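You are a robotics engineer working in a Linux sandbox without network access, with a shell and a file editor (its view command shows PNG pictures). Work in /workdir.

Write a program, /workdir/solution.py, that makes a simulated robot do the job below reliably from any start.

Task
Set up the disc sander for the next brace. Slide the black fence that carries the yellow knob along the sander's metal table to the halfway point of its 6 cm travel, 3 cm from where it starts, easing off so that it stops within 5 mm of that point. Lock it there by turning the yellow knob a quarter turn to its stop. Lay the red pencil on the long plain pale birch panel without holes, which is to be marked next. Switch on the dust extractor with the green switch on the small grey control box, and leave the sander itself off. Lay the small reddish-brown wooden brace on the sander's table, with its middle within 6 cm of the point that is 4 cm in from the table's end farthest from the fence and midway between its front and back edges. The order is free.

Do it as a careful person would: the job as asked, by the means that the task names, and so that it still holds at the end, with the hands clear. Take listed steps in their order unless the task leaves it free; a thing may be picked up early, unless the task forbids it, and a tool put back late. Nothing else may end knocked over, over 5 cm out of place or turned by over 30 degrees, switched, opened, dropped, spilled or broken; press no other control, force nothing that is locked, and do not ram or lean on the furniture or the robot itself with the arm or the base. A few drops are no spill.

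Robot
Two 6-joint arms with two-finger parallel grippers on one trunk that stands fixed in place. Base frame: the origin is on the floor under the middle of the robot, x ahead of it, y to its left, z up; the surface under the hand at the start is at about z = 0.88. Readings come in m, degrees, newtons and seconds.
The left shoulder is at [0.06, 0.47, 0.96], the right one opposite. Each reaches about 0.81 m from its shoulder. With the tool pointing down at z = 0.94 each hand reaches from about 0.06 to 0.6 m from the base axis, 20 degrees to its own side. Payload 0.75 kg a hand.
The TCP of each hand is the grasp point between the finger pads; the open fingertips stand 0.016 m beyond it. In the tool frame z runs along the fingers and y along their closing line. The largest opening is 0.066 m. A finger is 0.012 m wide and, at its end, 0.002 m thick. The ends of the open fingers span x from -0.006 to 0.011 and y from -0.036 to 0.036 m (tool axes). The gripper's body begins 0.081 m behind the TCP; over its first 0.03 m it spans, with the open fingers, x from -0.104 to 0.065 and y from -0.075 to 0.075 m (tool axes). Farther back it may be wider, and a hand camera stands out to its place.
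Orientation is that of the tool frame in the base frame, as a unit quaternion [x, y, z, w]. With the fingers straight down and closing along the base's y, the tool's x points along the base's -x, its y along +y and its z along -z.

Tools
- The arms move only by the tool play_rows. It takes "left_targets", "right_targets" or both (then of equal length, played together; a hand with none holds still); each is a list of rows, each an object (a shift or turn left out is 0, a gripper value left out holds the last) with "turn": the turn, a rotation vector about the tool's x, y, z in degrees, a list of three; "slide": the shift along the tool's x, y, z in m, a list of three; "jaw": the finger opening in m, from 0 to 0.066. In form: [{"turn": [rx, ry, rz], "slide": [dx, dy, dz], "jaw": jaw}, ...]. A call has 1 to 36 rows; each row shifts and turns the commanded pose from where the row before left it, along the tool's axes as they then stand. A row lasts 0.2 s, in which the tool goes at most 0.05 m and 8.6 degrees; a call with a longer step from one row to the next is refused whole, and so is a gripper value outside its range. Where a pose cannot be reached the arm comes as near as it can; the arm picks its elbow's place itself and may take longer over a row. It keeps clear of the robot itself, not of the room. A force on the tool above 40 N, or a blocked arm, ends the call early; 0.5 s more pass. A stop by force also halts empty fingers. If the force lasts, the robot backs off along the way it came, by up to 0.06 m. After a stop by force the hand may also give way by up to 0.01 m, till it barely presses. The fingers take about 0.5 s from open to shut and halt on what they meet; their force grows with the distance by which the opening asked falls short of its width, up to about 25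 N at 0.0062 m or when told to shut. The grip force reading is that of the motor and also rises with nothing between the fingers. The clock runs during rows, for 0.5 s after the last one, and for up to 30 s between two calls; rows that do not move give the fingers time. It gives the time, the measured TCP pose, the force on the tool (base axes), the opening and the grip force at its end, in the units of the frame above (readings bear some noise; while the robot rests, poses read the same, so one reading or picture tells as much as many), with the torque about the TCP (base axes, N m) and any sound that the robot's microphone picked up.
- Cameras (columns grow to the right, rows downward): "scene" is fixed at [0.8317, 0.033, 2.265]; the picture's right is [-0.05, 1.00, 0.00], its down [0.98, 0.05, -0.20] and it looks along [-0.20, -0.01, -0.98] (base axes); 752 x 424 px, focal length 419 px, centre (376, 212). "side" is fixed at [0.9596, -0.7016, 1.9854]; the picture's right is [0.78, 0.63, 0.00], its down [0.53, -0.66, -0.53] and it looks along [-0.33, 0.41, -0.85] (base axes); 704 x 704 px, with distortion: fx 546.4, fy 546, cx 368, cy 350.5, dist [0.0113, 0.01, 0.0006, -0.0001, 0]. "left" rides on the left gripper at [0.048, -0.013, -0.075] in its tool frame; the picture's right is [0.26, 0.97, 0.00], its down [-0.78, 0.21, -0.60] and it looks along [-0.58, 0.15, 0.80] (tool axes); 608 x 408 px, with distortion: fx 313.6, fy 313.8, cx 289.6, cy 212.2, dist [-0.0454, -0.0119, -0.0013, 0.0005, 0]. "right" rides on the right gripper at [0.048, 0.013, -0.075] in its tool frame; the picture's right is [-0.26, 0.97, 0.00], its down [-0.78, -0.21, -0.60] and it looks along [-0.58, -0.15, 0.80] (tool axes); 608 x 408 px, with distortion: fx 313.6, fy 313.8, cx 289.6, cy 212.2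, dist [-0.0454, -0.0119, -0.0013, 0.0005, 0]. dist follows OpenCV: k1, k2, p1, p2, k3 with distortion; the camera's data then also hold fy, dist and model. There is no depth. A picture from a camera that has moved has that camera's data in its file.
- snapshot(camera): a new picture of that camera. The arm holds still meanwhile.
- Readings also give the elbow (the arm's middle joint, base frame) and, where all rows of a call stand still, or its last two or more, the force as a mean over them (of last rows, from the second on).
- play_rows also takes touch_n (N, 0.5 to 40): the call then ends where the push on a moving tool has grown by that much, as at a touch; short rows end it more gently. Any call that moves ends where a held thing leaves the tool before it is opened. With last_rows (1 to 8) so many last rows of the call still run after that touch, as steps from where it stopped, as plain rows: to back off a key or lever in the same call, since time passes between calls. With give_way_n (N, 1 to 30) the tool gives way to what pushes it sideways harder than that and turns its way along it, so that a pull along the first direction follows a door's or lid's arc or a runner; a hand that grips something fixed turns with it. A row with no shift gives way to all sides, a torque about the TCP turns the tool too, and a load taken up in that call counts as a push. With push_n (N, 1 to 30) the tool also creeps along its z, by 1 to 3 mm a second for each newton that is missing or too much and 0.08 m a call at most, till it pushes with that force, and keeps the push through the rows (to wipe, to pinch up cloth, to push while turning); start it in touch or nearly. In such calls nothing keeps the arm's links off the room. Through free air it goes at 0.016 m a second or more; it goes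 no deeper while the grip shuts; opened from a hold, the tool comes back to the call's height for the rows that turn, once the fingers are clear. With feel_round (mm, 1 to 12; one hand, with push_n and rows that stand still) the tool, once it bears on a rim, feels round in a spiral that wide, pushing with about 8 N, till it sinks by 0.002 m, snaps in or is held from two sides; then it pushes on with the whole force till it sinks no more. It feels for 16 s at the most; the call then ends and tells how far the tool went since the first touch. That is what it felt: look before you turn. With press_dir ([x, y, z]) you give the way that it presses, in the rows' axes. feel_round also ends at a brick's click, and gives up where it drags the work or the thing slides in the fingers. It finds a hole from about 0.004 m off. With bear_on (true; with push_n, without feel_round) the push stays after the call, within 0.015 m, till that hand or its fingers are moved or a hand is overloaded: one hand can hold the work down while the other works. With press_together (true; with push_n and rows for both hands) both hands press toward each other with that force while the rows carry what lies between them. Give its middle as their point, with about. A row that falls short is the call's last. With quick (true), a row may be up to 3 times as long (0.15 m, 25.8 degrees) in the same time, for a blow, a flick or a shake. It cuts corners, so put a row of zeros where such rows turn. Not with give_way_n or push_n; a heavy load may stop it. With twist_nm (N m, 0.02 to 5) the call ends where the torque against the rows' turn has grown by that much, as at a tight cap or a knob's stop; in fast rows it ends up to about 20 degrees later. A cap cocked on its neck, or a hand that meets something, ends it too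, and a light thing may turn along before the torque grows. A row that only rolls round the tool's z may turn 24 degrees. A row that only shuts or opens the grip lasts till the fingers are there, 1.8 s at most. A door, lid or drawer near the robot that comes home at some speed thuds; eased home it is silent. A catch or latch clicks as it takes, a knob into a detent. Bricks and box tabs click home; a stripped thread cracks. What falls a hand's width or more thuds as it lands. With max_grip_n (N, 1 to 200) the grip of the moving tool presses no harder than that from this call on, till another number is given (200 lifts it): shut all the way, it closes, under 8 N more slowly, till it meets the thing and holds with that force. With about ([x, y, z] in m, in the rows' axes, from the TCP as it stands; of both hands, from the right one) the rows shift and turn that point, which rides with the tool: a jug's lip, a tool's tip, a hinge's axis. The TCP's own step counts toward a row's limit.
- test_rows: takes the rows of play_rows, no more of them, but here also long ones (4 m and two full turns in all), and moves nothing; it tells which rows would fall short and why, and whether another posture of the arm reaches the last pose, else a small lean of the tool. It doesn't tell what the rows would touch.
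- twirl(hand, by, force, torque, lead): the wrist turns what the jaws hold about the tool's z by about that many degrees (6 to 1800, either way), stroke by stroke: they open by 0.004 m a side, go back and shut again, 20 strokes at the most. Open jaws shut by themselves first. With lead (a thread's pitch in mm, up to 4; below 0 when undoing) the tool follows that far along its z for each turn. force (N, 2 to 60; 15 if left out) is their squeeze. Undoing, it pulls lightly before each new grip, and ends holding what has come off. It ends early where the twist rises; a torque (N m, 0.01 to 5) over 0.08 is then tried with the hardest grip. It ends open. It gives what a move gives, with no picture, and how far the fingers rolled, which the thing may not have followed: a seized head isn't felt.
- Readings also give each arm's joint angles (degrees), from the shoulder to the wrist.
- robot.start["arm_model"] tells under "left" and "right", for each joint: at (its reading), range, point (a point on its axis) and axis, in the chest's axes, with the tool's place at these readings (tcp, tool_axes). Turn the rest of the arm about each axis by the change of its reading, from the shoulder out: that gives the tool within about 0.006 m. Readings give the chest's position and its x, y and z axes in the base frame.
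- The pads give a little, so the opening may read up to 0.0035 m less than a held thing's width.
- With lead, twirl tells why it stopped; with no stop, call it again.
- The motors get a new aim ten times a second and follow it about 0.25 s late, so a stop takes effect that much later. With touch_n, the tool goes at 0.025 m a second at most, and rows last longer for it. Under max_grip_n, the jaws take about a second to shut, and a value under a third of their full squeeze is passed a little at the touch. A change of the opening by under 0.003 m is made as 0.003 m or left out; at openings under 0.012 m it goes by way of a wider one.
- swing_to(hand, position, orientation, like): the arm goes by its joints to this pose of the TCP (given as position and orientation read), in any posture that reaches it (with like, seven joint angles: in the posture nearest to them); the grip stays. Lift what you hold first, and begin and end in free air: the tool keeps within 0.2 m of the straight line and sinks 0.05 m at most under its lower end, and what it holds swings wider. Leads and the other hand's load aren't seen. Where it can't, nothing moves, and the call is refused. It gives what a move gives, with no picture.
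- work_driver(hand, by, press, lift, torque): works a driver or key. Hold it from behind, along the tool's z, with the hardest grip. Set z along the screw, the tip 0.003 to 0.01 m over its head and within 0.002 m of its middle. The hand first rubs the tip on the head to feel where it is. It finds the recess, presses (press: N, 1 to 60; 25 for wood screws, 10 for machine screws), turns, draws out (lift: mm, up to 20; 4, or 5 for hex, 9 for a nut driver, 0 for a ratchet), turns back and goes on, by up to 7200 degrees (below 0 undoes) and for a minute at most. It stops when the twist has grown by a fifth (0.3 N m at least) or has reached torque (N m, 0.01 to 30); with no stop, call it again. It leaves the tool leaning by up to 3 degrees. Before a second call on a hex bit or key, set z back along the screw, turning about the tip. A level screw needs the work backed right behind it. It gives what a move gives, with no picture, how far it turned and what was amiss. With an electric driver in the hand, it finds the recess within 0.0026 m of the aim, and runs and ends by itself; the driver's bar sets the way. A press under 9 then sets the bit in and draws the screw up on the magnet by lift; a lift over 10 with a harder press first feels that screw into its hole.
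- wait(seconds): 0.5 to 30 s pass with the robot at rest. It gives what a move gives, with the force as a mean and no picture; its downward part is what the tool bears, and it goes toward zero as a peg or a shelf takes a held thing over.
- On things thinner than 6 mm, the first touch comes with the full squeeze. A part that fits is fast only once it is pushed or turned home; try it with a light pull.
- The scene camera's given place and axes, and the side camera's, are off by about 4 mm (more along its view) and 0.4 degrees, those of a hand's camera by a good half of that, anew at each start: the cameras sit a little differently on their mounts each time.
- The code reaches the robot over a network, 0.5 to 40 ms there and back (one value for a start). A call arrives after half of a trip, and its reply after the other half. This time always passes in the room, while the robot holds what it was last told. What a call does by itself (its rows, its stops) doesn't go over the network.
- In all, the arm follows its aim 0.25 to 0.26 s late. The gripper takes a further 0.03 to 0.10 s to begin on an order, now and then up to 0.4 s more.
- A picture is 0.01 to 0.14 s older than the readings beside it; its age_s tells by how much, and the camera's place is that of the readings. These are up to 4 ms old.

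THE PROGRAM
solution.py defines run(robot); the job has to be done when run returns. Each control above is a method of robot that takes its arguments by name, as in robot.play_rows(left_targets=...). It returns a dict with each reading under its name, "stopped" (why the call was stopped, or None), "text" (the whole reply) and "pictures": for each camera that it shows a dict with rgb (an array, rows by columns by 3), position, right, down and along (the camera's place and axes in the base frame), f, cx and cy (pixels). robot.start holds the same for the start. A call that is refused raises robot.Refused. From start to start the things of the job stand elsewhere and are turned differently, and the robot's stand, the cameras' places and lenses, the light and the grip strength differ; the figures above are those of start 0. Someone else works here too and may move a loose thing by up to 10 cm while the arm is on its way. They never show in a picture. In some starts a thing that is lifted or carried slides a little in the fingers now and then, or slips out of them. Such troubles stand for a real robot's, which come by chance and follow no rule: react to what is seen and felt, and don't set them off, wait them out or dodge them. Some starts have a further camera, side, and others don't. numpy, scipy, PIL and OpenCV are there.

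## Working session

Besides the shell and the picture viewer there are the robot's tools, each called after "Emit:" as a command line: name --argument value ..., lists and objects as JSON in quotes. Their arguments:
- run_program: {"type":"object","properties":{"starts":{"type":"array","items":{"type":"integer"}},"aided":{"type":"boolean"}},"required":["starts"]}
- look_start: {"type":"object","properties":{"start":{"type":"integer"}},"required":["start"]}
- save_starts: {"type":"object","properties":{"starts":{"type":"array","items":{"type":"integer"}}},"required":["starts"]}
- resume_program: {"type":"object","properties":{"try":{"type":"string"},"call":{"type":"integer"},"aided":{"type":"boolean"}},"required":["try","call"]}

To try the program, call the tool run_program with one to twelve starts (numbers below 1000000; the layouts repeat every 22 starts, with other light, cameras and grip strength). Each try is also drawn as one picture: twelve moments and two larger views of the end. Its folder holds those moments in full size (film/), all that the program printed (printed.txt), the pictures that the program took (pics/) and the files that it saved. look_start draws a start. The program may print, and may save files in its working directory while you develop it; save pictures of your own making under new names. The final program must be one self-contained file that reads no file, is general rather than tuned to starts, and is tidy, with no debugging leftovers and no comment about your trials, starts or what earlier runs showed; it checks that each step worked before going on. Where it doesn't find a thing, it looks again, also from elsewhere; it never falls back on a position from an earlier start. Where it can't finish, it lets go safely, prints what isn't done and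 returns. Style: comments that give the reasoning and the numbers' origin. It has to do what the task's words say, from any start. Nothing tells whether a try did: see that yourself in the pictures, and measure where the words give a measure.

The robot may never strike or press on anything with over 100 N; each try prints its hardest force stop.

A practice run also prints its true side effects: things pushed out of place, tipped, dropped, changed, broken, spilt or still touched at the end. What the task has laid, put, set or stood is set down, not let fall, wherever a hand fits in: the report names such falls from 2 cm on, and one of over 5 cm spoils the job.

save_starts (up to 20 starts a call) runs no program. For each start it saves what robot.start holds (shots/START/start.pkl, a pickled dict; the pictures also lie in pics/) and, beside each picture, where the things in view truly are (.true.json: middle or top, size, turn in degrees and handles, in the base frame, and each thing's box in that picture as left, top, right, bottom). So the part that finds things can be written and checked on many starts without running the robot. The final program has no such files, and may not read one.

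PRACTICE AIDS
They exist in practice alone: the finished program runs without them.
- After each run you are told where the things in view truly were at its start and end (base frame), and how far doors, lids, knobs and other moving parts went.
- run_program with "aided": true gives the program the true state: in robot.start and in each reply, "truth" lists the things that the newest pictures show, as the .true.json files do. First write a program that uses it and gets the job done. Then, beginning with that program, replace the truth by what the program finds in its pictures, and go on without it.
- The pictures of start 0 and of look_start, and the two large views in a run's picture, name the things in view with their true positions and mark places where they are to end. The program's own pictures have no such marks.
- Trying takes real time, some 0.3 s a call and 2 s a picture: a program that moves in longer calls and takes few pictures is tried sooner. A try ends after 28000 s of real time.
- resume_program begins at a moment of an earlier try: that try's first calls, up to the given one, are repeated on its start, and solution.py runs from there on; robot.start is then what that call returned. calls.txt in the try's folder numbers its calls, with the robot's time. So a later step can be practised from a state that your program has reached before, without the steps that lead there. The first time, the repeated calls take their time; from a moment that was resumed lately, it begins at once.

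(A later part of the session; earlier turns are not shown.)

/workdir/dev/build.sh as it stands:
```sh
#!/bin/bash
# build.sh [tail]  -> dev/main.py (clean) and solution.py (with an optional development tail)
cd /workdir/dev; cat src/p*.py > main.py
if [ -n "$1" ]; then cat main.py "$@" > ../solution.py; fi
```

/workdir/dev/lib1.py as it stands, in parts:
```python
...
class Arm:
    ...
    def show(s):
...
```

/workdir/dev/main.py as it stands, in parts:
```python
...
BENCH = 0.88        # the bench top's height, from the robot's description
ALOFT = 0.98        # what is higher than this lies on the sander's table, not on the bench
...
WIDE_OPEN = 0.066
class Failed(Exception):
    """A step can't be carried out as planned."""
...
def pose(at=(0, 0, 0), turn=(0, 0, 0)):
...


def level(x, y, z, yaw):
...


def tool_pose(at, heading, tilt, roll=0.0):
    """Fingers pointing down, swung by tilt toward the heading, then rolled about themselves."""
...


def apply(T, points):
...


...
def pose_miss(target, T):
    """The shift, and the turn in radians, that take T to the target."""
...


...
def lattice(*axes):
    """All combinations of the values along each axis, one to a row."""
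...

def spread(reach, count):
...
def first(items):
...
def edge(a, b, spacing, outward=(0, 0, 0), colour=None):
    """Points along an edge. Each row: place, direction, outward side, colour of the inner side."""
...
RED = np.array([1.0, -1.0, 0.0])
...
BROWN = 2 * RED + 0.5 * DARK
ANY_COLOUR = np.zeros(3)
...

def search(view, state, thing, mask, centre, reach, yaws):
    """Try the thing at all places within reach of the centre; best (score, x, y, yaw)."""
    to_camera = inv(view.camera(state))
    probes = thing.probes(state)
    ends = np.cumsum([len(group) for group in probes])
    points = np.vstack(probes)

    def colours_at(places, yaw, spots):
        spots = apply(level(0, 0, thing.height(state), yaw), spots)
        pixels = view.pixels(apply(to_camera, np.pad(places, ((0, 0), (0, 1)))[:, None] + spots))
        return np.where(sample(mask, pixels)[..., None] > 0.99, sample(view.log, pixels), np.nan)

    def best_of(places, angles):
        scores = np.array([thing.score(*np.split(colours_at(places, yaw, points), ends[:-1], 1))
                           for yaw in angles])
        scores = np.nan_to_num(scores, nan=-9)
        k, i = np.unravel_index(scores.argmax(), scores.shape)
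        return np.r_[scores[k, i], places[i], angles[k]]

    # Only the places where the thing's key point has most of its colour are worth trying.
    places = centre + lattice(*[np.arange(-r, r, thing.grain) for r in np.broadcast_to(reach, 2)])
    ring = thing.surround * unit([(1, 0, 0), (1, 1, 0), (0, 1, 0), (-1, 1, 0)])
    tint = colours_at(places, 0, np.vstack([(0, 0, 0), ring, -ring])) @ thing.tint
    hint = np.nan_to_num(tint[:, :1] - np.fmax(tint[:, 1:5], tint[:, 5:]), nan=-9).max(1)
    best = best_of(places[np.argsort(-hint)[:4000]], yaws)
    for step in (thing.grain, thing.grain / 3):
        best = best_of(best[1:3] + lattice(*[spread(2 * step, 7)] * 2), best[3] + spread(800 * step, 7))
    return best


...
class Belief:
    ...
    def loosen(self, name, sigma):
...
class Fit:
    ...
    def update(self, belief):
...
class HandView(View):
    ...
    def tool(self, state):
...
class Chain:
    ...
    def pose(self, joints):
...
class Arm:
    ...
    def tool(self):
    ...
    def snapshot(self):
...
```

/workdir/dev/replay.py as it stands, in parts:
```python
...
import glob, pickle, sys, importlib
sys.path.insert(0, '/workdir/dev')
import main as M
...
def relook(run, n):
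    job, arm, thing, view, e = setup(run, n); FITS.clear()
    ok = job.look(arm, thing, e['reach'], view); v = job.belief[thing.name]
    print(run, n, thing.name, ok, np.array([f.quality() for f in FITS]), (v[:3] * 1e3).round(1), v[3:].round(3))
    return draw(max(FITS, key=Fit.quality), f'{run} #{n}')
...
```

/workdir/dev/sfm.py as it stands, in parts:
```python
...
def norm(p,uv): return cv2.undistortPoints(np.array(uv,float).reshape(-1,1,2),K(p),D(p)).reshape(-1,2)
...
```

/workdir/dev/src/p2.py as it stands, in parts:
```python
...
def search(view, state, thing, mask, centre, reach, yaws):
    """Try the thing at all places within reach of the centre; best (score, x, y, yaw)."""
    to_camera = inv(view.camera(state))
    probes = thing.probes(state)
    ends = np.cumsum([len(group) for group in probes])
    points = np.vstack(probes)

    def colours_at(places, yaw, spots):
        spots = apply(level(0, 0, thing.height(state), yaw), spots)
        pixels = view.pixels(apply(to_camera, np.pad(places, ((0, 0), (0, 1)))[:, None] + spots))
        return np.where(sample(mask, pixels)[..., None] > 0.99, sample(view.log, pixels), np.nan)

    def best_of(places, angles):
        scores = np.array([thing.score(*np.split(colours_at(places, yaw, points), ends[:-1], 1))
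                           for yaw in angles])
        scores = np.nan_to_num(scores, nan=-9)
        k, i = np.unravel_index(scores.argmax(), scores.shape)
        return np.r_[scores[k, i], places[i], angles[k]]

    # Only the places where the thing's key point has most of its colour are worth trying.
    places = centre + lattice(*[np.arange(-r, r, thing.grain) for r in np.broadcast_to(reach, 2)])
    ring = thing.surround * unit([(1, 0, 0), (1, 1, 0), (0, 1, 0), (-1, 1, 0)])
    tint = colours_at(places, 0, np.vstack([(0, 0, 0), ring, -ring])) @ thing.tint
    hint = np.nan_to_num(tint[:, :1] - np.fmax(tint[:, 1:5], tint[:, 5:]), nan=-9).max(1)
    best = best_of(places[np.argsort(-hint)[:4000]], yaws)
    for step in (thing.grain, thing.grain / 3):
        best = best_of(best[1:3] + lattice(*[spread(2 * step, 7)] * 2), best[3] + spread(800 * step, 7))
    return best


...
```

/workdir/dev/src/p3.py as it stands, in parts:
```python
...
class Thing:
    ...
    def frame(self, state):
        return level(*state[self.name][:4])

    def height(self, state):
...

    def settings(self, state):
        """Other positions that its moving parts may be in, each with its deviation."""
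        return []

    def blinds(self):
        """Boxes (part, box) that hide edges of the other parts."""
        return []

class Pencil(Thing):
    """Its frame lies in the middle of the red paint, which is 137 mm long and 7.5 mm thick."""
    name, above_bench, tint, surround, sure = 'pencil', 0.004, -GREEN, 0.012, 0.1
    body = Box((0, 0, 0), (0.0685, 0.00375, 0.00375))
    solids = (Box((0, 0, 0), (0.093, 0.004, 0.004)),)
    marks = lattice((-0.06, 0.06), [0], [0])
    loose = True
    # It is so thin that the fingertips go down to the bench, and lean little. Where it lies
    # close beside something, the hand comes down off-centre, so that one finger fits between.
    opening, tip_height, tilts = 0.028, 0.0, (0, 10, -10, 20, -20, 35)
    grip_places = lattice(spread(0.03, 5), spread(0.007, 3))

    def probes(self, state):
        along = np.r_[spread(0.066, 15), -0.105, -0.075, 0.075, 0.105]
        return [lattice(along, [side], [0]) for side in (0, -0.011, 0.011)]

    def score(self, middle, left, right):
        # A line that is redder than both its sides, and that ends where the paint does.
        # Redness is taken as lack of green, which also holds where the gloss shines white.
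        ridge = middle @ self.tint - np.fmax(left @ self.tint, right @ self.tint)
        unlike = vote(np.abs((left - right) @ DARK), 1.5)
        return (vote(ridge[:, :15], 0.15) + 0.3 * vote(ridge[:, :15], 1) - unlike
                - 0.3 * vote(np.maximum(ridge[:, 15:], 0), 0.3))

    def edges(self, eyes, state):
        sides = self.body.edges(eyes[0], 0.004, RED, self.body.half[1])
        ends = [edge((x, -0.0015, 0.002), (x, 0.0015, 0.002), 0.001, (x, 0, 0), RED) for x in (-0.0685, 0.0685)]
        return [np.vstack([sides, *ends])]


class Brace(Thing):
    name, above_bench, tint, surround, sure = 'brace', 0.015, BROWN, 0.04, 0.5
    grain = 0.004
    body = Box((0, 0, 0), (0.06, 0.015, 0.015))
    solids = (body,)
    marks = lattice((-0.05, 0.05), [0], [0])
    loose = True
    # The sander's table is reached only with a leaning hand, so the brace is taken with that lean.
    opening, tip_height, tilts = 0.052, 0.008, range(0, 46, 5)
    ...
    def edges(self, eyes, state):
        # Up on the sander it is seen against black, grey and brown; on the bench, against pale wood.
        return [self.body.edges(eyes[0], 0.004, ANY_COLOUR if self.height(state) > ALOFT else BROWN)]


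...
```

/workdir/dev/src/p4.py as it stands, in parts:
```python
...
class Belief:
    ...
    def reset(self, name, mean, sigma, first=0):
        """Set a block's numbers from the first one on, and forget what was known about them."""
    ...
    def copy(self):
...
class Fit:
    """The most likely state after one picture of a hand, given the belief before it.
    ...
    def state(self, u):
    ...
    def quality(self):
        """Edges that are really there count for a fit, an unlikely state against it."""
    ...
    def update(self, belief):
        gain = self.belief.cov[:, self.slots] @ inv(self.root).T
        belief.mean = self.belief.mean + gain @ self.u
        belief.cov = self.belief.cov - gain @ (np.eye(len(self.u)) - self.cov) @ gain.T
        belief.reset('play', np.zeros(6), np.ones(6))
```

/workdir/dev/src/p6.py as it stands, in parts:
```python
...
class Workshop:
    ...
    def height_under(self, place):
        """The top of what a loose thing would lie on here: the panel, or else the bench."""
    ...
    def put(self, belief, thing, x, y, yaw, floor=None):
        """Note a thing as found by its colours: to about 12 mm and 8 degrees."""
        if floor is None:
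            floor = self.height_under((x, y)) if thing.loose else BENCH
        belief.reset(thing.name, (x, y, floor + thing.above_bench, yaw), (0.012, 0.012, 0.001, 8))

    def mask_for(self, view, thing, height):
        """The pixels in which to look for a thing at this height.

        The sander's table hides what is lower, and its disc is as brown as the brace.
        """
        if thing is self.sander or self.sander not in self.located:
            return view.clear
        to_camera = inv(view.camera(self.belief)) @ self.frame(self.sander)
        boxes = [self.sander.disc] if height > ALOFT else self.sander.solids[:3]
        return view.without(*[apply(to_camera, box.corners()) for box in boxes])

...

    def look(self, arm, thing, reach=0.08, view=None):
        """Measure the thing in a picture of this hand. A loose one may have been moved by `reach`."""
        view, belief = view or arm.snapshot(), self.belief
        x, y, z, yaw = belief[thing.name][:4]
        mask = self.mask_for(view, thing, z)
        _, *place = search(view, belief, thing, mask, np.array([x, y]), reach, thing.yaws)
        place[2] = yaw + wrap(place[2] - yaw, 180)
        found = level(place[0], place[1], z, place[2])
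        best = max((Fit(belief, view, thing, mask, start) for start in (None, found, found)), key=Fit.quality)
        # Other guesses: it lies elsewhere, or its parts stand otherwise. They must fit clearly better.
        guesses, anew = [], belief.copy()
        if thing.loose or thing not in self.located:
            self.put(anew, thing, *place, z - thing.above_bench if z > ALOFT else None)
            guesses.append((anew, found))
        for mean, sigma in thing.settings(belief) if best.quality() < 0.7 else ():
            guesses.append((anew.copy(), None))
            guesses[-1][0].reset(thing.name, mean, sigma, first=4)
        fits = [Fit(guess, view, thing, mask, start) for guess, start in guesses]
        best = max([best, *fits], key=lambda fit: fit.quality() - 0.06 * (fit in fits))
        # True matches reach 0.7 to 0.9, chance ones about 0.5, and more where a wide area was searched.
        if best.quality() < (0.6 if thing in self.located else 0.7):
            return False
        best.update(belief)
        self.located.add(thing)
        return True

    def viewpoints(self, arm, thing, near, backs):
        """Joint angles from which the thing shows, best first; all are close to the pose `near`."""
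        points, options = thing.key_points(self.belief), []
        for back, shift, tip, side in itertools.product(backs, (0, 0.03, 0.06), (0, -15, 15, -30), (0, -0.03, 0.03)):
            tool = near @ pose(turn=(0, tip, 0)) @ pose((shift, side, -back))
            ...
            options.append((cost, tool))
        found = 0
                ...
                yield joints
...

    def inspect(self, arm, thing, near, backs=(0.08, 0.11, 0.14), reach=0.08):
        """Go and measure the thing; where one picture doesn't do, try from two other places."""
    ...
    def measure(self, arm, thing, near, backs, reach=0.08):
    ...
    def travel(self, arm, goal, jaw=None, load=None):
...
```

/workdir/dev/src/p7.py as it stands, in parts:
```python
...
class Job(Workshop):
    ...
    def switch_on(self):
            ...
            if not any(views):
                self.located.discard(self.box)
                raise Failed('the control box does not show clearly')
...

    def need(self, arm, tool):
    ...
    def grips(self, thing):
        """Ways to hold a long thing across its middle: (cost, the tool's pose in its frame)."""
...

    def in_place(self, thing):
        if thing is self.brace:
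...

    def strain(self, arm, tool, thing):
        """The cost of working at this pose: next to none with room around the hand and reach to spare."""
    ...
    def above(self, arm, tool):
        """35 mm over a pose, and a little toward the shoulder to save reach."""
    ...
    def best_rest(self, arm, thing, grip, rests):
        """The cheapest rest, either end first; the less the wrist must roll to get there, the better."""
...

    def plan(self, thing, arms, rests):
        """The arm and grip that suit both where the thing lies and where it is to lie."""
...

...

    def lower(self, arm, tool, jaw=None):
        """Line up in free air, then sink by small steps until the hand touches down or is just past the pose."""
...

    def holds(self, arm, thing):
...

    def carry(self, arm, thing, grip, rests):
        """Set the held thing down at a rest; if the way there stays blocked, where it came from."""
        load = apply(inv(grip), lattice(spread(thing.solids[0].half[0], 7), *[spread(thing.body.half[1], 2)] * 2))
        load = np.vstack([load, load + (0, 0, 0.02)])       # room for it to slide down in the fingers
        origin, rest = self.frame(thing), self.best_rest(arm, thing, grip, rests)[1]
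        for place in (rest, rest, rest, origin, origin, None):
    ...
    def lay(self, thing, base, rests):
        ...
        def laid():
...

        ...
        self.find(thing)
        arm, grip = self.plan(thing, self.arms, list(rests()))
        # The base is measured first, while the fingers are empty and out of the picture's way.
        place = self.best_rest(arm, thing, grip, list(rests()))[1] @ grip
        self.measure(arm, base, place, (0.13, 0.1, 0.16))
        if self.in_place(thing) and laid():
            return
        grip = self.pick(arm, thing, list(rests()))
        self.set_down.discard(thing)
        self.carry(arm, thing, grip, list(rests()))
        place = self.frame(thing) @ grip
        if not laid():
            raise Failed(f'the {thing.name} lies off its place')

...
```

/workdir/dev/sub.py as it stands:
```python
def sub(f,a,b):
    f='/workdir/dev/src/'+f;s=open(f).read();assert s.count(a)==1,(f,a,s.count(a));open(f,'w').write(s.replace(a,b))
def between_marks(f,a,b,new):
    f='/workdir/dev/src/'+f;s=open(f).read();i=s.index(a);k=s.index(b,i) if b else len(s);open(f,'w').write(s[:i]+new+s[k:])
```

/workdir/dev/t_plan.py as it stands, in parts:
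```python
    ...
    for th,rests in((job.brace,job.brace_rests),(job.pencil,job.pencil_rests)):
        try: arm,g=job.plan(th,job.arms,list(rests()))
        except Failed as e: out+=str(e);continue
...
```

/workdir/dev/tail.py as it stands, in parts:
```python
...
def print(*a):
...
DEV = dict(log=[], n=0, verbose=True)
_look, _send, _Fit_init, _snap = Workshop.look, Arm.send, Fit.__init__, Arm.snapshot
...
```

```bash
cd /workdir/dev; cat > /tmp/e.py <<'EOF'
import sys; sys.path.insert(0,'/workdir/dev')
from sub import *
sub('p3.py',"""        # Up on the sander it is seen against black, grey and brown; on the bench, against pale wood.
        return [self.body.edges(eyes[0], 0.004, ANY_COLOUR if self.height(state) > ALOFT else BROWN)]
""","""        # Up on the sander it is seen against black, grey and brown. On the bench it is the redder wood,
        # though in the sander's shadow not the darker.
        return [self.body.edges(eyes[0], 0.004, ANY_COLOUR if self.height(state) > ALOFT else 3 * RED)]
""")
sub('p3.py','''class Pencil(Thing):''','''class Loose(Thing):
    """A long thing that lies about. Its state ends with its slope, for when one end has come to lie on something."""
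    loose = True

    def first_state(self):
        mean, sigma = super().first_state()
        return (*mean, 0), (*sigma, 0.1)

    def frame(self, state):
        slope = state[self.name][4]
        rise = self.solids[0].half[0] * abs(np.sin(np.radians(slope)))      # the other end stays down
        return super().frame(state) @ pose((0, 0, rise), (0, slope, 0))

    def settings(self, state):
        return [([slope], [7]) for slope in (-30, -12, 12, 30)]


class Pencil(Loose):''')
sub('p3.py',"class Brace(Thing):","class Brace(Loose):")
p='/workdir/dev/src/p3.py'; s=open(p).read(); s=s.replace("[0], [0])\n    loose = True\n","[0], [0])\n"); open(p,'w').write(s)
sub('p6.py',"""        belief.reset(thing.name, (x, y, floor + thing.above_bench, yaw), (0.012, 0.012, 0.001, 8))
""","""        belief.reset(thing.name, (x, y, floor + thing.above_bench, yaw), (0.012, 0.012, 0.001, 8))
        if thing.loose:
            belief.reset(thing.name, [0], [0.1], first=4)       # lying flat
""")
sub('p6.py',"""        guesses, anew = [], belief.copy()
        if thing.loose or thing not in self.located:
            self.put(anew, thing, *place, z - thing.above_bench if z > ALOFT else None)
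            guesses.append((anew, found))
        for mean, sigma in thing.settings(belief) if best.quality() < 0.7 else ():
            guesses.append((anew.copy(), None))
            guesses[-1][0].reset(thing.name, mean, sigma, first=4)
        fits = [Fit(guess, view, thing, mask, start) for guess, start in guesses]
        best = max([best, *fits], key=lambda fit: fit.quality() - 0.06 * (fit in fits))
""","""        anew, start = belief.copy(), None
        if thing.loose or thing not in self.located:
            self.put(anew, thing, *place, z - thing.above_bench if z > ALOFT else None)
            start = found
            best = better(best, [Fit(anew, view, thing, mask, start)])
        if best.quality() < 0.72:
            fits = []
            for mean, sigma in thing.settings(belief):
                anew.reset(thing.name, mean, sigma, first=4)
                fits.append(Fit(anew, view, thing, mask, start))
            best = better(best, fits)
""")
sub('p4.py',"""        belief.reset('play', np.zeros(6), np.ones(6))

""","""        belief.reset('play', np.zeros(6), np.ones(6))


def better(fit, rivals):
    \"\"\"A rival has to beat the fit by more than the quality varies by chance.\"\"\"
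    return max([fit, *rivals], key=lambda other: other.quality() - 0.06 * (other is not fit))

""")
sub('p6.py',"or its parts stand otherwise. They must fit clearly better.","or it or its parts stand otherwise.")
between_marks('p7.py',"    def plan(self","    def lower(",'''    def best_grip(self, thing, arms, rests):
        """The arm and grip that suit both where the thing lies and where it is to lie: (cost, arm, grip)."""
        best = (np.inf, None, None)
        options = [(cost + self.strain(arm, self.frame(thing) @ grip, thing), arm, grip)
                   for arm in arms for cost, grip in self.grips(thing)]
        for cost, arm, grip in sorted(options, key=first):
            if cost < best[0]:
                best = min(best, (cost + self.best_rest(arm, thing, grip, rests)[0], arm, grip), key=first)
        return best

    def plan(self, thing, arms, rests):
        """Arm, grip and rests. Where no one grip does well, the thing goes to the open bench first."""
        best = (*self.best_grip(thing, arms, rests), rests)
        if best[0] > 6:     # with room all round, the costs add up to 4 at most
            spots = sorted(self.bench_rests(thing), key=first)[:12]
            cost, arm, grip = self.best_grip(thing, arms, spots) if spots else best[:3]
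            best = min(best, (cost + 3, arm, grip, spots), key=first)
        if best[0] == np.inf:
            self.located.discard(thing)     # it may have been mistaken for something else
            raise Failed(f'no grip on the {thing.name} is within reach')
        return best[1:]

    def pick(self, arm, thing, goals):
        """Take the thing, having looked once more from close by; it may have been moved meanwhile."""
        for _ in range(4):
            _, grip, rests = self.plan(thing, [arm], goals)
            planned = self.frame(thing) @ grip
            self.measure(arm, thing, planned, (0.11, 0.14, 0.08), reach=0.14)
            if norm(pose_miss(self.frame(thing) @ grip, planned) * (1, 1, 1, 0.1, 0.1, 0.1)) > 0.025:
                continue
            planned = self.frame(thing) @ grip
            self.travel(arm, self.need(arm, self.above(arm, planned)), WIDE_OPEN)
            if self.look(arm, thing, 0.14) and norm(pose_miss(self.frame(thing) @ grip, planned)[:3]) < 0.01:
                break
        else:
            raise Failed(f'the {thing.name} does not stay where it is seen')
        self.lower(arm, self.frame(thing) @ grip, thing.opening)
        arm.grip(0)
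        if not self.holds(arm, thing):
            raise Failed(f'the fingers missed the {thing.name}')
        self.located.discard(thing)
        grip[1, 3] = 0      # closing has centred it
        return grip, rests

''')
sub('p7.py',"""    def in_place(self""",'''    def bench_rests(self, thing):
        """Bare spots of the bench close to the thing, and a hand's width from its front edge."""
        place, outline = self.frame(thing)[:2, 3], thing.outline()
        for *shift, yaw in lattice(spread(0.15, 7), spread(0.15, 7), (0, 45, 90, 135)):
            rest = level(*(place + shift), BENCH + thing.above_bench, yaw)
            points = apply(rest, outline)
            if points[:, 0].min() > self.middle[0] - self.extent[0] + 0.08:
                # Tried 25 mm up, so that the bench itself doesn't count as near.
                room = self.room(rest @ tool_pose((0, 0, 0.025), 0, 0), thing.opening, thing, outline)
                if room > 0.022 and all(self.height_under(point[:2]) == BENCH for point in points):
                    yield 10 * norm(shift), rest

    def in_place(self''')
sub('p3.py',"""    def settings(self, state):
        return [([slope], [7]) for slope in (-30, -12, 12, 30)]
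""","""    def settings(self, state):
        return [([slope], [7]) for slope in (-30, -12, 12, 30)]

    def outline(self):
        return lattice(*map(spread, self.solids[0].half, (7, 2, 2)))
""")
sub('p7.py',"""        load = apply(inv(grip), lattice(spread(thing.solids[0].half[0], 7), *[spread(thing.body.half[1], 2)] * 2))
""","""        load = apply(inv(grip), thing.outline())
""")
sub('p7.py',"""        arm, grip = self.plan(thing, self.arms, list(rests()))
        # The base is measured first, while the fingers are empty and out of the picture's way.
        place = self.best_rest(arm, thing, grip, list(rests()))[1] @ grip
        self.measure(arm, base, place, (0.13, 0.1, 0.16))
        if self.in_place(thing) and laid():
            return
        grip = self.pick(arm, thing, list(rests()))
        self.set_down.discard(thing)
        self.carry(arm, thing, grip, list(rests()))
""","""        goals = list(rests())
        arm, grip, spots = self.plan(thing, self.arms, goals)
        place = self.best_rest(arm, thing, grip, spots)[1] @ grip
        # The base is measured first, while the fingers are empty and out of the picture's way.
        if spots is goals:
            self.measure(arm, base, place, (0.13, 0.1, 0.16))
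        if self.in_place(thing) and laid():
            return
        grip, spots = self.pick(arm, thing, list(rests()))
        self.set_down.discard(thing)
        self.carry(arm, thing, grip, spots)
""")
sub('p7.py',"""            raise Failed(f'the {thing.name} lies off its place')""","""            raise Failed(f'the {thing.name} is not yet in its place')""")
EOF
python3 /tmp/e.py; ./build.sh; sed -i 's/arm,g=job.plan/arm,g,_=job.plan/' t_plan.py t_route.py; python3 replay.py 023_start21:12 023_start21:13 023_start21:14 023_start15:5 023_start15:6 022_start14:5
```

```text
023_start21 12 brace False [0.41 0.27 0.27 0.27 0.28 0.37 0.6  0.58] [ 503.1 -187.3  895. ] [-78.71   0.  ]
023_start21 13 brace False [0.49 0.43 0.43 0.29 0.35 0.32 0.5  0.52] [ 503.1 -187.3  895. ] [-78.71   0.  ]
023_start21 14 brace False [0.54 0.46 0.46 0.46 0.44 0.55 0.53 0.54] [ 503.1 -187.3  895. ] [-78.71   0.  ]
023_start15 5 pencil True [0.72 0.72 0.72 0.72] [ 396.6 -351.8  884.7] [-38.8    0.02]
023_start15 6 pencil True [0.7  0.7  0.7  0.68 0.73 0.74 0.01 0.05] [ 395.3 -351.   885.1] [-38.31   0.04]
022_start14 5 pencil True [0.84 0.84 0.84 0.85] [ 454.7 -280.3  884.1] [-8.86  0.  ]
```

View /workdir/pics/a.png

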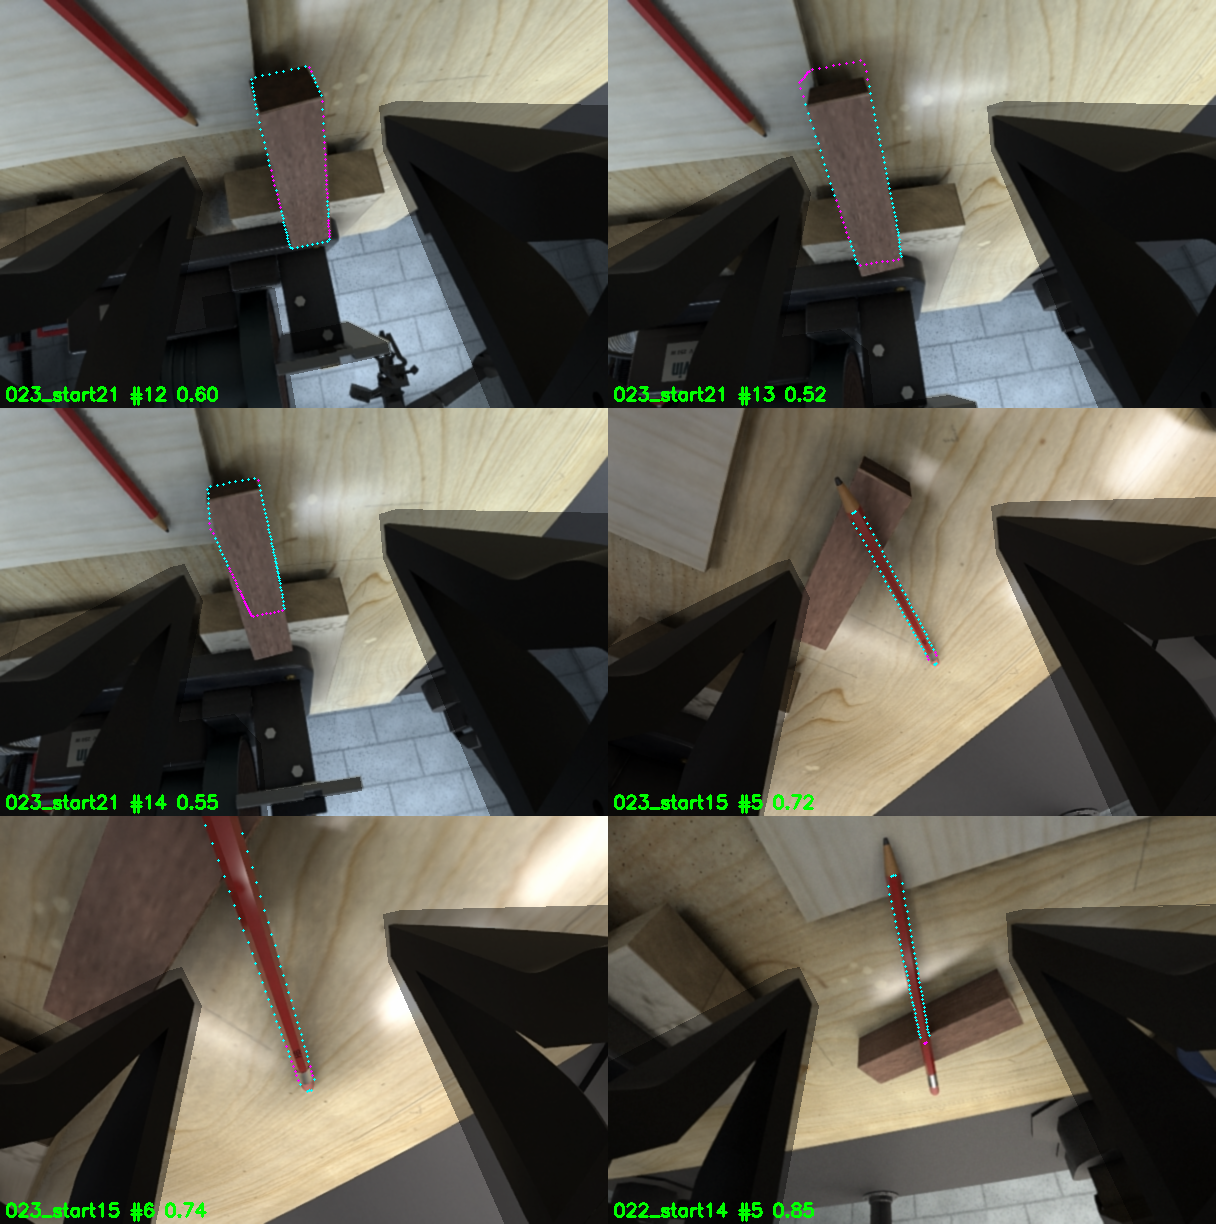

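```bash
cd /workdir/dev; cat > /tmp/e.py <<'EOF'
import sys; sys.path.insert(0,'/workdir/dev')
from sub import *
between_marks('p6.py',"    def look(self","    def viewpoints(",'''    def look(self, arm, thing, reach=0.08):
        """Measure the thing in a picture of this hand. A loose one may have been moved by `reach`."""
        view, known = arm.snapshot(), thing in self.located
        x, y, z, yaw = self.belief[thing.name][:4]
        mask = self.mask_for(view, thing, z)

        def sighted(belief):
            """The belief with the thing put where its colours show."""
            _, *place = search(view, belief, thing, mask, np.array([x, y]), reach, yaw + thing.yaws * thing.loose)
            anew = belief.copy()
            self.put(anew, thing, *place, z - thing.above_bench if z > ALOFT else None)
            return anew

        def fit(belief, start=None):
            return Fit(belief, view, thing, mask, start and thing.frame(start))

        anew = sighted(self.belief)
        best = max((fit(self.belief, start) for start in (None, anew, anew)), key=Fit.quality)
        # Other guesses: it lies elsewhere, or it or its parts stand otherwise.
        if thing.loose or not known:
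            best = better(best, [fit(anew, anew)])
        if best.quality() < 0.72 and (known or not thing.loose):
            rivals = []
            for mean, sigma in thing.settings(self.belief):
                guess = (self.belief if known else anew).copy()
                guess.reset(thing.name, mean, sigma, first=4)
                if thing.loose:
                    guess = sighted(guess)
                    guess.loosen(thing.name, (0, 0, 0.005, 0, 0))
                rivals.append(fit(guess, guess if thing.loose else None))
            best = better(best, rivals)
        # True matches reach 0.7 to 0.9, chance ones about 0.5, and more where a wide area was searched.
        if best.quality() < (0.6 if known else 0.7):
            return False
        best.update(self.belief)
        self.located.add(thing)
        return True

''')
sub('p6.py',"reach, yaw + thing.yaws * thing.loose)","reach, thing.yaws + yaw * thing.loose)")
sub('p6.py',"""        if thing.loose:
            belief.reset(thing.name, [0], [0.1], first=4)       # lying flat
""","")
sub('p3.py',"""    def frame(self, state):
        slope = state[self.name][4]
        rise = self.solids[0].half[0] * abs(np.sin(np.radians(slope)))      # the other end stays down
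        return super().frame(state) @ pose((0, 0, rise), (0, slope, 0))

    def settings(self, state):
        return [([slope], [7]) for slope in (-30, -12, 12, 30)]
""","""    def lean(self, state):
        slope = state[self.name][4]
        rise = self.solids[0].half[0] * abs(np.sin(np.radians(slope)))      # the other end stays down
        return pose((0, 0, rise), (0, slope, 0))

    def settings(self, state):
        return [([0], [0.1])] + [([slope], [7]) for slope in (-30, -15, 15, 30)]
""")
sub('p3.py',"""        return level(*state[self.name][:4])
""","""        return level(*state[self.name][:4]) @ self.lean(state)

    def lean(self, state):
        return np.eye(4)
""")
sub('p2.py',"points = np.vstack(probes)","points = apply(thing.lean(state), np.vstack(probes))")
sub('p3.py',"""        # Up on the sander it is seen against black, grey and brown. On the bench it is the redder wood,
        # though in the sander's shadow not the darker.
        return [self.body.edges(eyes[0], 0.004, ANY_COLOUR if self.height(state) > ALOFT else 3 * RED)]
""","""        # On the bench it is the redder wood, though in the sander's shadow not the darker.
        # On the sander, or leaning on it, it is seen against black, grey and brown.
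        on_bench = self.frame(state)[2, 3] < BENCH + 0.027
        return [self.body.edges(eyes[0], 0.004, 3 * RED if on_bench else ANY_COLOUR)]
""")
# a thing found in the overview, or set down, lies flat
sub('p6.py',"""            self.located.discard(thing)
            regions, finds""","""            self.forget(thing)
            regions, finds""")
sub('p6.py',"""    def mask_for(self""","""    def forget(self, thing):
        self.located.discard(thing)
        if thing.loose:
            self.belief.reset(thing.name, [0], [0.1], first=4)      # till seen otherwise, it lies flat

    def mask_for(self""")
for f in ('p6.py','p7.py'):
    p='/workdir/dev/src/'+f; s=open(p).read()
    s=s.replace("self.located.discard(thing)","self.forget(thing)").replace("self.located.discard(self.box)","self.forget(self.box)").replace("def forget(self, thing):\n        self.forget(thing)","def forget(self, thing):\n        self.located.discard(thing)"); open(p,'w').write(s)
# tools
p='/workdir/dev/replay.py'; s=open(p).read(); s=s.replace("ok = job.look(arm, thing, e['reach'], view)","arm.snapshot = lambda: view; ok = job.look(arm, thing, e['reach'])"); open(p,'w').write(s)
p='/workdir/dev/tail.py'; s=open(p).read()
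s=s.replace("def look(self, arm, thing, reach=0.08, view=None):\n    DEV['fits'] = []; view = view or arm.snapshot(); before = self.belief.copy()\n    ok = _look(self, arm, thing, reach, view)","def look(self, arm, thing, reach=0.08):\n    DEV['fits'] = []; before = self.belief.copy()\n    ok = _look(self, arm, thing, reach); view = DEV['fits'][0].view"); open(p,'w').write(s)
EOF
python3 /tmp/e.py; ./build.sh; time python3 replay.py 023_start21:12 023_start21:13 023_start21:14 023_start21:16 023_start21:17 023_start15:6 
```

```text
023_start21 12 brace True [0.41 0.27 0.27 0.27 0.29 0.48 0.46 0.44 0.69] [ 505.7 -198.2  894.3] [-86.89  28.7 ]
023_start21 13 brace True [0.75 0.79 0.79 0.79] [ 504.2 -186.5  894.7] [-85.58  27.76]
023_start21 14 brace True [0.71 0.76 0.76 0.76] [ 503.7 -187.3  894.9] [-85.88  27.41]
023_start21 16 brace True [0.8  0.79 0.79 0.79] [ 503.3 -187.3  895.2] [-85.82  27.09]
023_start21 17 brace True [0.77 0.77 0.77 0.78] [ 506.3 -175.8  894.5] [-85.25  26.84]
023_start15 6 pencil True [0.7  0.7  0.7  0.66 0.74 0.74 0.75 0.28 0.4 ] [ 395.3 -351.   885.1] [-38.31   0.02]
real	0m24.480s
user	0m30.741s
sys	0m0.965s
```

```bash
cd /workdir/dev; cat > /tmp/e.py <<'EOF'
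import sys; sys.path.insert(0,'/workdir/dev')
from sub import *
sub('p6.py',"""        mask = self.mask_for(view, thing, z)

        def sighted""","""        mask, yaws = self.mask_for(view, thing, z), thing.yaws + (yaw if thing.loose else 0)

        def sighted""")
sub('p6.py',"reach, thing.yaws + yaw * thing.loose)","reach, yaws)")
sub('p7.py',"""        self.lower(arm, self.frame(thing) @ grip, thing.opening)
        arm.grip(0)
""","""        rest = self.best_rest(arm, thing, grip, rests)[1]
        self.lower(arm, self.frame(thing) @ grip, thing.opening)
        arm.grip(0)
""")
sub('p7.py',"return grip, rests\n","return grip, rest\n")
sub('p7.py','''    def carry(self, arm, thing, grip, rests):
        """Set the held thing down at a rest;''','''    def carry(self, arm, thing, grip, rest):
        """Set the held thing down at its rest;''')
sub('p7.py',"origin, rest = self.frame(thing), self.best_rest(arm, thing, grip, rests)[1]","origin = self.frame(thing)")
sub('p7.py',"grip, spots = self.pick(","grip, rest = self.pick(")
sub('p7.py',"self.carry(arm, thing, grip, spots)","self.carry(arm, thing, grip, rest)")
EOF
python3 /tmp/e.py; cat > exp_drop2.py <<'EOF'

# ---- simulated drops beside the sander ----
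import os, inspect
class Dropper:
    def __init__(self, robot):
        self._r = robot
        self.rng = np.random.default_rng(int.from_bytes(os.urandom(4), 'little'))
        self.off = self.rng.uniform(0.02, 0.08)
    def __getattr__(self, k): return getattr(self._r, k)
    def play_rows(self, **kw):
        fr = [f for f in inspect.stack()[:12] if f.function == 'carry']
        if fr and self.off is not None:
            loc = fr[0].frame.f_locals; (key, rows), = kw.items()
            T = loc['arm'].tool(); line = loc['self'].belief['sander'][1] - 0.18 - self.off
            for k, r in enumerate(rows):
                T = T @ pose(r['slide'], r['turn'])
                if T[1, 3] > line and T[2, 3] > 1:
                    self.off = None
                    rows = [dict(r) for r in rows[:k + 2]]; rows[k]['jaw'] = 0.04
                    o = self._r.play_rows(**{key: rows})
                    o = dict(self._r.play_rows(**{key: [{'jaw': 0.0}]})); o['stopped'] = 'simulated slip'
                    print(f"DROP brace at {o[key[:-8] + '_position']}")
                    return o
        return self._r.play_rows(**kw)
Job.set_fence = Job.switch_on = Job.lay_pencil = lambda self: None
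Job.still_there = lambda self, thing: True
_run2 = run
def run(robot): _run2(Dropper(robot))
EOF
./build.sh tail.py exp_drop2.py
```

```text
(no output)
```

Emit:
run_program --starts '[21,14,0,2,4,19]' --aided true

```text
start 21: the program ran to its end; ended at 105 s after 58 calls; force stops 0; side effects: fence lock was not taken as far as it goes; picture: runs/024_start21/film.png
truly, at the start (base frame, m): sander fence middle [0.496, 0.098, 1.072], slid to 0.0 (shut 0.0, open 0.06); fence lock middle [0.483, 0.099, 1.098], turned to 0.0 degrees (shut 0.0, open 90.0); pencil middle [0.332, -0.214, 0.884], turned 167.0 degrees; birch back panel middle [0.816, -0.295, 0.884], turned -1.0 degrees; extractor switch middle [0.607, 0.32, 0.957], turned to -22.0 degrees (shut -22.0, open 22.0); hardwood brace middle [0.467, -0.209, 0.895], turned -101.0 degrees; sander table top [0.493, -0.015, 1.062], turned -90.0 degrees; tape measure middle [0.3, -0.45, 0.913], turned -90.0 degrees
truly, at the end (base frame, m): sander fence middle [0.496, 0.098, 1.072], slid to 0.0 (shut 0.0, open 0.06); fence lock middle [0.483, 0.099, 1.098], turned to 0.0 degrees (shut 0.0, open 90.0); pencil middle [0.332, -0.214, 0.884], turned 167.0 degrees; birch back panel middle [0.816, -0.295, 0.884], turned -2.0 degrees; extractor switch middle [0.607, 0.32, 0.957], turned to -22.0 degrees (shut -22.0, open 22.0); hardwood brace middle [0.495, -0.035, 1.077], turned 74.0 degrees; sander table top [0.493, -0.015, 1.062], turned -90.0 degrees; tape measure middle [0.3, -0.45, 0.913], turned -90.0 degrees
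truly, parts that move: sander fence slides from 0 (shut) to 60 (open) mm: 0 at the start, 0 to 0 on the way, 0 at the end; fence lock turns from 0 (shut) to 90 (open) degrees: 0 at the start, 0 to 0 on the way, 0 at the end; extractor switch turns from -22 (shut) to 22 (open) degrees: -22 at the start, -22 to -22 on the way, -22 at the end; sanding disc turns from 0 (shut) to 360 (open) degrees: -0 at the start, -0 to -0 on the way, -0 at the end; sander switch turns from -22 (shut) to 22 (open) degrees: -22 at the start, -22 to -22 on the way, -22 at the end; blast gate slides from 0 (shut) to 70 (open) mm: 0 at the start, 0 to 0 on the way, 0 at the end
DROP brace at [0.4743, -0.0802, 1.1522]
Carrying the brace: the right arm was stopped: simulated slip
Trying to lay the brace on the sander's table: the brace slipped out of the fingers

start 14: the program ran to its end; ended at 123 s after 66 calls; force stops 0; side effects: fence lock was not taken as far as it goes; picture: runs/024_start14/film.png
truly, at the start (base frame, m): sander fence middle [0.496, 0.048, 1.072], slid to 0.0 (shut 0.0, open 0.06); fence lock middle [0.483, 0.049, 1.098], turned to 0.0 degrees (shut 0.0, open 90.0); pencil middle [0.33, -0.272, 0.884], turned -25.0 degrees; birch back panel middle [0.816, -0.345, 0.884], turned -1.0 degrees; extractor switch middle [0.607, 0.27, 0.957], turned to -22.0 degrees (shut -22.0, open 22.0); hardwood brace middle [0.461, -0.266, 0.895], turned 106.0 degrees; sander table top [0.493, -0.065, 1.062], turned -90.0 degrees; tape measure middle [0.3, -0.5, 0.913], turned -90.0 degrees
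truly, at the end (base frame, m): sander fence middle [0.496, 0.048, 1.072], slid to 0.0 (shut 0.0, open 0.06); fence lock middle [0.483, 0.049, 1.098], turned to 0.0 degrees (shut 0.0, open 90.0); pencil middle [0.33, -0.272, 0.884], turned -25.0 degrees; birch back panel middle [0.816, -0.345, 0.884], turned -1.0 degrees; extractor switch middle [0.607, 0.27, 0.957], turned to -22.0 degrees (shut -22.0, open 22.0); hardwood brace middle [0.491, -0.071, 1.077], turned 59.0 degrees; sander table top [0.493, -0.065, 1.062], turned -90.0 degrees; tape measure middle [0.3, -0.5, 0.913], turned -90.0 degrees
truly, parts that move: sander fence slides from 0 (shut) to 60 (open) mm: 0 at the start, 0 to 0 on the way, 0 at the end; fence lock turns from 0 (shut) to 90 (open) degrees: 0 at the start, 0 to 0 on the way, 0 at the end; extractor switch turns from -22 (shut) to 22 (open) degrees: -22 at the start, -22 to -22 on the way, -22 at the end; sander switch turns from -22 (shut) to 22 (open) degrees: -22 at the start, -22 to -22 on the way, -22 at the end; sanding disc turns from 0 (shut) to 360 (open) degrees: -0 at the start, -0 to -0 on the way, -0 at the end
DROP brace at [0.4824, -0.1267, 1.1175]
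Carrying the brace: the right arm was stopped: simulated slip
Trying to lay the brace on the sander's table: the brace slipped out of the fingers

start 0: the program ran to its end; ended at 109 s after 60 calls; force stops 0; side effects: fence lock was not taken as far as it goes; picture: runs/024_start0/film.png
truly, at the start (base frame, m): sander fence middle [0.496, 0.048, 1.072], slid to 0.0 (shut 0.0, open 0.06); fence lock middle [0.483, 0.049, 1.098], turned to 0.0 degrees (shut 0.0, open 90.0); pencil middle [0.369, -0.256, 0.884], turned -103.0 degrees; birch back panel middle [0.816, -0.345, 0.884], turned -1.0 degrees; extractor switch middle [0.607, 0.27, 0.957], turned to -22.0 degrees (shut -22.0, open 22.0); hardwood brace middle [0.45, -0.27, 0.895], turned -90.0 degrees; sander table top [0.493, -0.065, 1.062], turned -90.0 degrees; tape measure middle [0.3, -0.5, 0.913], turned -90.0 degrees
truly, at the end (base frame, m): sander fence middle [0.496, 0.048, 1.072], slid to 0.0 (shut 0.0, open 0.06); fence lock middle [0.483, 0.049, 1.098], turned to 0.0 degrees (shut 0.0, open 90.0); pencil middle [0.344, -0.256, 0.884], turned -105.0 degrees; birch back panel middle [0.816, -0.345, 0.884], turned -1.0 degrees; extractor switch middle [0.607, 0.27, 0.957], turned to -22.0 degrees (shut -22.0, open 22.0); hardwood brace middle [0.494, -0.094, 1.077], turned 61.0 degrees; sander table top [0.493, -0.065, 1.062], turned -90.0 degrees; tape measure middle [0.3, -0.5, 0.913], turned -90.0 degrees
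truly, parts that move: sander fence slides from 0 (shut) to 60 (open) mm: 0 at the start, 0 to 0 on the way, 0 at the end; fence lock turns from 0 (shut) to 90 (open) degrees: 0 at the start, 0 to 0 on the way, 0 at the end; extractor switch turns from -22 (shut) to 22 (open) degrees: -22 at the start, -22 to -22 on the way, -22 at the end; sander switch turns from -22 (shut) to 22 (open) degrees: -22 at the start, -22 to -22 on the way, -22 at the end; sanding disc turns from 0 (shut) to 360 (open) degrees: -0 at the start, -0 to -0 on the way, -0 at the end
DROP brace at [0.4802, -0.1174, 1.119]
Carrying the brace: the right arm was stopped: simulated slip
Trying to lay the brace on the sander's table: the brace slipped out of the fingers

start 2: the program ran to its end; ended at 116 s after 62 calls; force stops 0; side effects: fence lock was not taken as far as it goes; picture: runs/024_start2/film.png
truly, at the start (base frame, m): sander fence middle [0.496, -0.002, 1.072], slid to 0.0 (shut 0.0, open 0.06); fence lock middle [0.483, -0.001, 1.098], turned to 0.0 degrees (shut 0.0, open 90.0); pencil middle [0.37, -0.371, 0.884], turned -102.0 degrees; birch back panel middle [0.816, -0.395, 0.884], turned -1.0 degrees; extractor switch middle [0.607, 0.22, 0.957], turned to -22.0 degrees (shut -22.0, open 22.0); hardwood brace middle [0.432, -0.346, 0.895], turned 100.0 degrees; sander table top [0.493, -0.115, 1.062], turned -90.0 degrees; tape measure middle [0.3, -0.55, 0.913], turned -90.0 degrees
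truly, at the end (base frame, m): sander fence middle [0.496, -0.002, 1.072], slid to 0.0 (shut 0.0, open 0.06); fence lock middle [0.483, -0.001, 1.098], turned to 0.0 degrees (shut 0.0, open 90.0); pencil middle [0.37, -0.371, 0.884], turned -102.0 degrees; birch back panel middle [0.816, -0.395, 0.884], turned -1.0 degrees; extractor switch middle [0.607, 0.22, 0.957], turned to -22.0 degrees (shut -22.0, open 22.0); hardwood brace middle [0.489, -0.132, 1.077], turned 61.0 degrees; sander table top [0.493, -0.115, 1.062], turned -90.0 degrees; tape measure middle [0.3, -0.55, 0.913], turned -90.0 degrees
truly, parts that move: sander fence slides from 0 (shut) to 60 (open) mm: 0 at the start, 0 to 0 on the way, 0 at the end; fence lock turns from 0 (shut) to 90 (open) degrees: 0 at the start, 0 to 0 on the way, 0 at the end; extractor switch turns from -22 (shut) to 22 (open) degrees: -22 at the start, -22 to -22 on the way, -22 at the end; sanding disc turns from 0 (shut) to 360 (open) degrees: -0 at the start, -0 to -0 on the way, -0 at the end; sander switch turns from -22 (shut) to 22 (open) degrees: -22 at the start, -22 to -22 on the way, -22 at the end
DROP brace at [0.4763, -0.1784, 1.121]
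Carrying the brace: the right arm was stopped: simulated slip
Trying to lay the brace on the sander's table: the brace slipped out of the fingers

start 4: the program ran to its end; ended at 97 s after 55 calls; force stops 0; side effects: fence lock was not taken as far as it goes; picture: runs/024_start4/film.png
truly, at the start (base frame, m): sander fence middle [0.496, 0.048, 1.072], slid to 0.0 (shut 0.0, open 0.06); fence lock middle [0.483, 0.049, 1.098], turned to 0.0 degrees (shut 0.0, open 90.0); pencil middle [0.261, -0.146, 0.884], turned -68.0 degrees; birch back panel middle [0.816, -0.345, 0.884], turned -1.0 degrees; extractor switch middle [0.607, 0.27, 0.957], turned to -22.0 degrees (shut -22.0, open 22.0); hardwood brace middle [0.436, -0.28, 0.895], turned -107.0 degrees; sander table top [0.493, -0.065, 1.062], turned -90.0 degrees; tape measure middle [0.3, -0.5, 0.913], turned -90.0 degrees
truly, at the end (base frame, m): sander fence middle [0.496, 0.048, 1.072], slid to 0.0 (shut 0.0, open 0.06); fence lock middle [0.483, 0.049, 1.098], turned to 0.0 degrees (shut 0.0, open 90.0); pencil middle [0.261, -0.146, 0.884], turned -68.0 degrees; birch back panel middle [0.816, -0.345, 0.884], turned -1.0 degrees; extractor switch middle [0.607, 0.27, 0.957], turned to -22.0 degrees (shut -22.0, open 22.0); hardwood brace middle [0.49, -0.085, 1.077], turned 60.0 degrees; sander table top [0.493, -0.065, 1.062], turned -90.0 degrees; tape measure middle [0.3, -0.5, 0.913], turned -90.0 degrees
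truly, parts that move: sander fence slides from 0 (shut) to 60 (open) mm: 0 at the start, 0 to 0 on the way, 0 at the end; fence lock turns from 0 (shut) to 90 (open) degrees: 0 at the start, 0 to 0 on the way, 0 at the end; extractor switch turns from -22 (shut) to 22 (open) degrees: -22 at the start, -22 to -22 on the way, -22 at the end; sander switch turns from -22 (shut) to 22 (open) degrees: -22 at the start, -22 to -22 on the way, -22 at the end; sanding disc turns from 0 (shut) to 360 (open) degrees: -0 at the start, -0 to -0 on the way, -0 at the end
DROP brace at [0.4682, -0.152, 1.1183]
Carrying the brace: the right arm was stopped: simulated slip
Trying to lay the brace on the sander's table: the brace slipped out of the fingers

start 19: the program ran to its end; ended at 300 s after 170 calls; force stops 0; side effects: blank was dropped, not set down; fence lock was not taken as far as it goes; picture: runs/024_start19/film.png
truly, at the start (base frame, m): sander fence middle [0.496, -0.002, 1.072], slid to 0.0 (shut 0.0, open 0.06); fence lock middle [0.483, -0.001, 1.098], turned to 0.0 degrees (shut 0.0, open 90.0); pencil middle [0.355, -0.395, 0.884], turned 117.0 degrees; birch back panel middle [0.816, -0.395, 0.884], turned -1.0 degrees; extractor switch middle [0.607, 0.22, 0.957], turned to -22.0 degrees (shut -22.0, open 22.0); hardwood brace middle [0.458, -0.347, 0.895], turned 104.0 degrees; sander table top [0.493, -0.115, 1.062], turned -90.0 degrees; tape measure middle [0.3, -0.55, 0.913], turned -90.0 degrees
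truly, at the end (base frame, m): sander fence middle [0.496, -0.002, 1.072], slid to 0.0 (shut 0.0, open 0.06); fence lock middle [0.483, -0.001, 1.098], turned to 0.0 degrees (shut 0.0, open 90.0); pencil middle [0.238, -0.459, 0.884], turned 144.0 degrees; birch back panel middle [0.816, -0.395, 0.884], turned -1.0 degrees; extractor switch middle [0.607, 0.22, 0.957], turned to -22.0 degrees (shut -22.0, open 22.0); hardwood brace middle [0.273, -0.463, 0.9], turned -149.0 degrees; sander table top [0.493, -0.115, 1.062], turned -90.0 degrees; tape measure middle [0.3, -0.55, 0.913], turned -90.0 degrees
truly, parts that move: sander fence slides from 0 (shut) to 60 (open) mm: 0 at the start, 0 to 0 on the way, 0 at the end; fence lock turns from 0 (shut) to 90 (open) degrees: 0 at the start, 0 to 0 on the way, 0 at the end; extractor switch turns from -22 (shut) to 22 (open) degrees: -22 at the start, -22 to -22 on the way, -22 at the end; sander switch turns from -22 (shut) to 22 (open) degrees: -22 at the start, -22 to -22 on the way, -22 at the end; sanding disc turns from 0 (shut) to 360 (open) degrees: -0 at the start, -0 to -0 on the way, -0 at the end
DROP brace at [0.4359, -0.2002, 1.1511]
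Carrying the brace: the right arm was stopped: simulated slip
Trying to lay the brace on the sander's table: the brace slipped out of the fingers
Trying to lay the brace on the sander's table: the brace is nowhere to be seen
Trying to lay the brace on the sander's table: the brace is nowhere to be seen
Trying to lay the brace on the sander's table: the brace is nowhere to be seen
Trying to lay the brace on the sander's table: the brace is nowhere to be seen
Trying to lay the brace on the sander's table: the brace is nowhere to be seen
Not done: lay the brace on the sander's table
```

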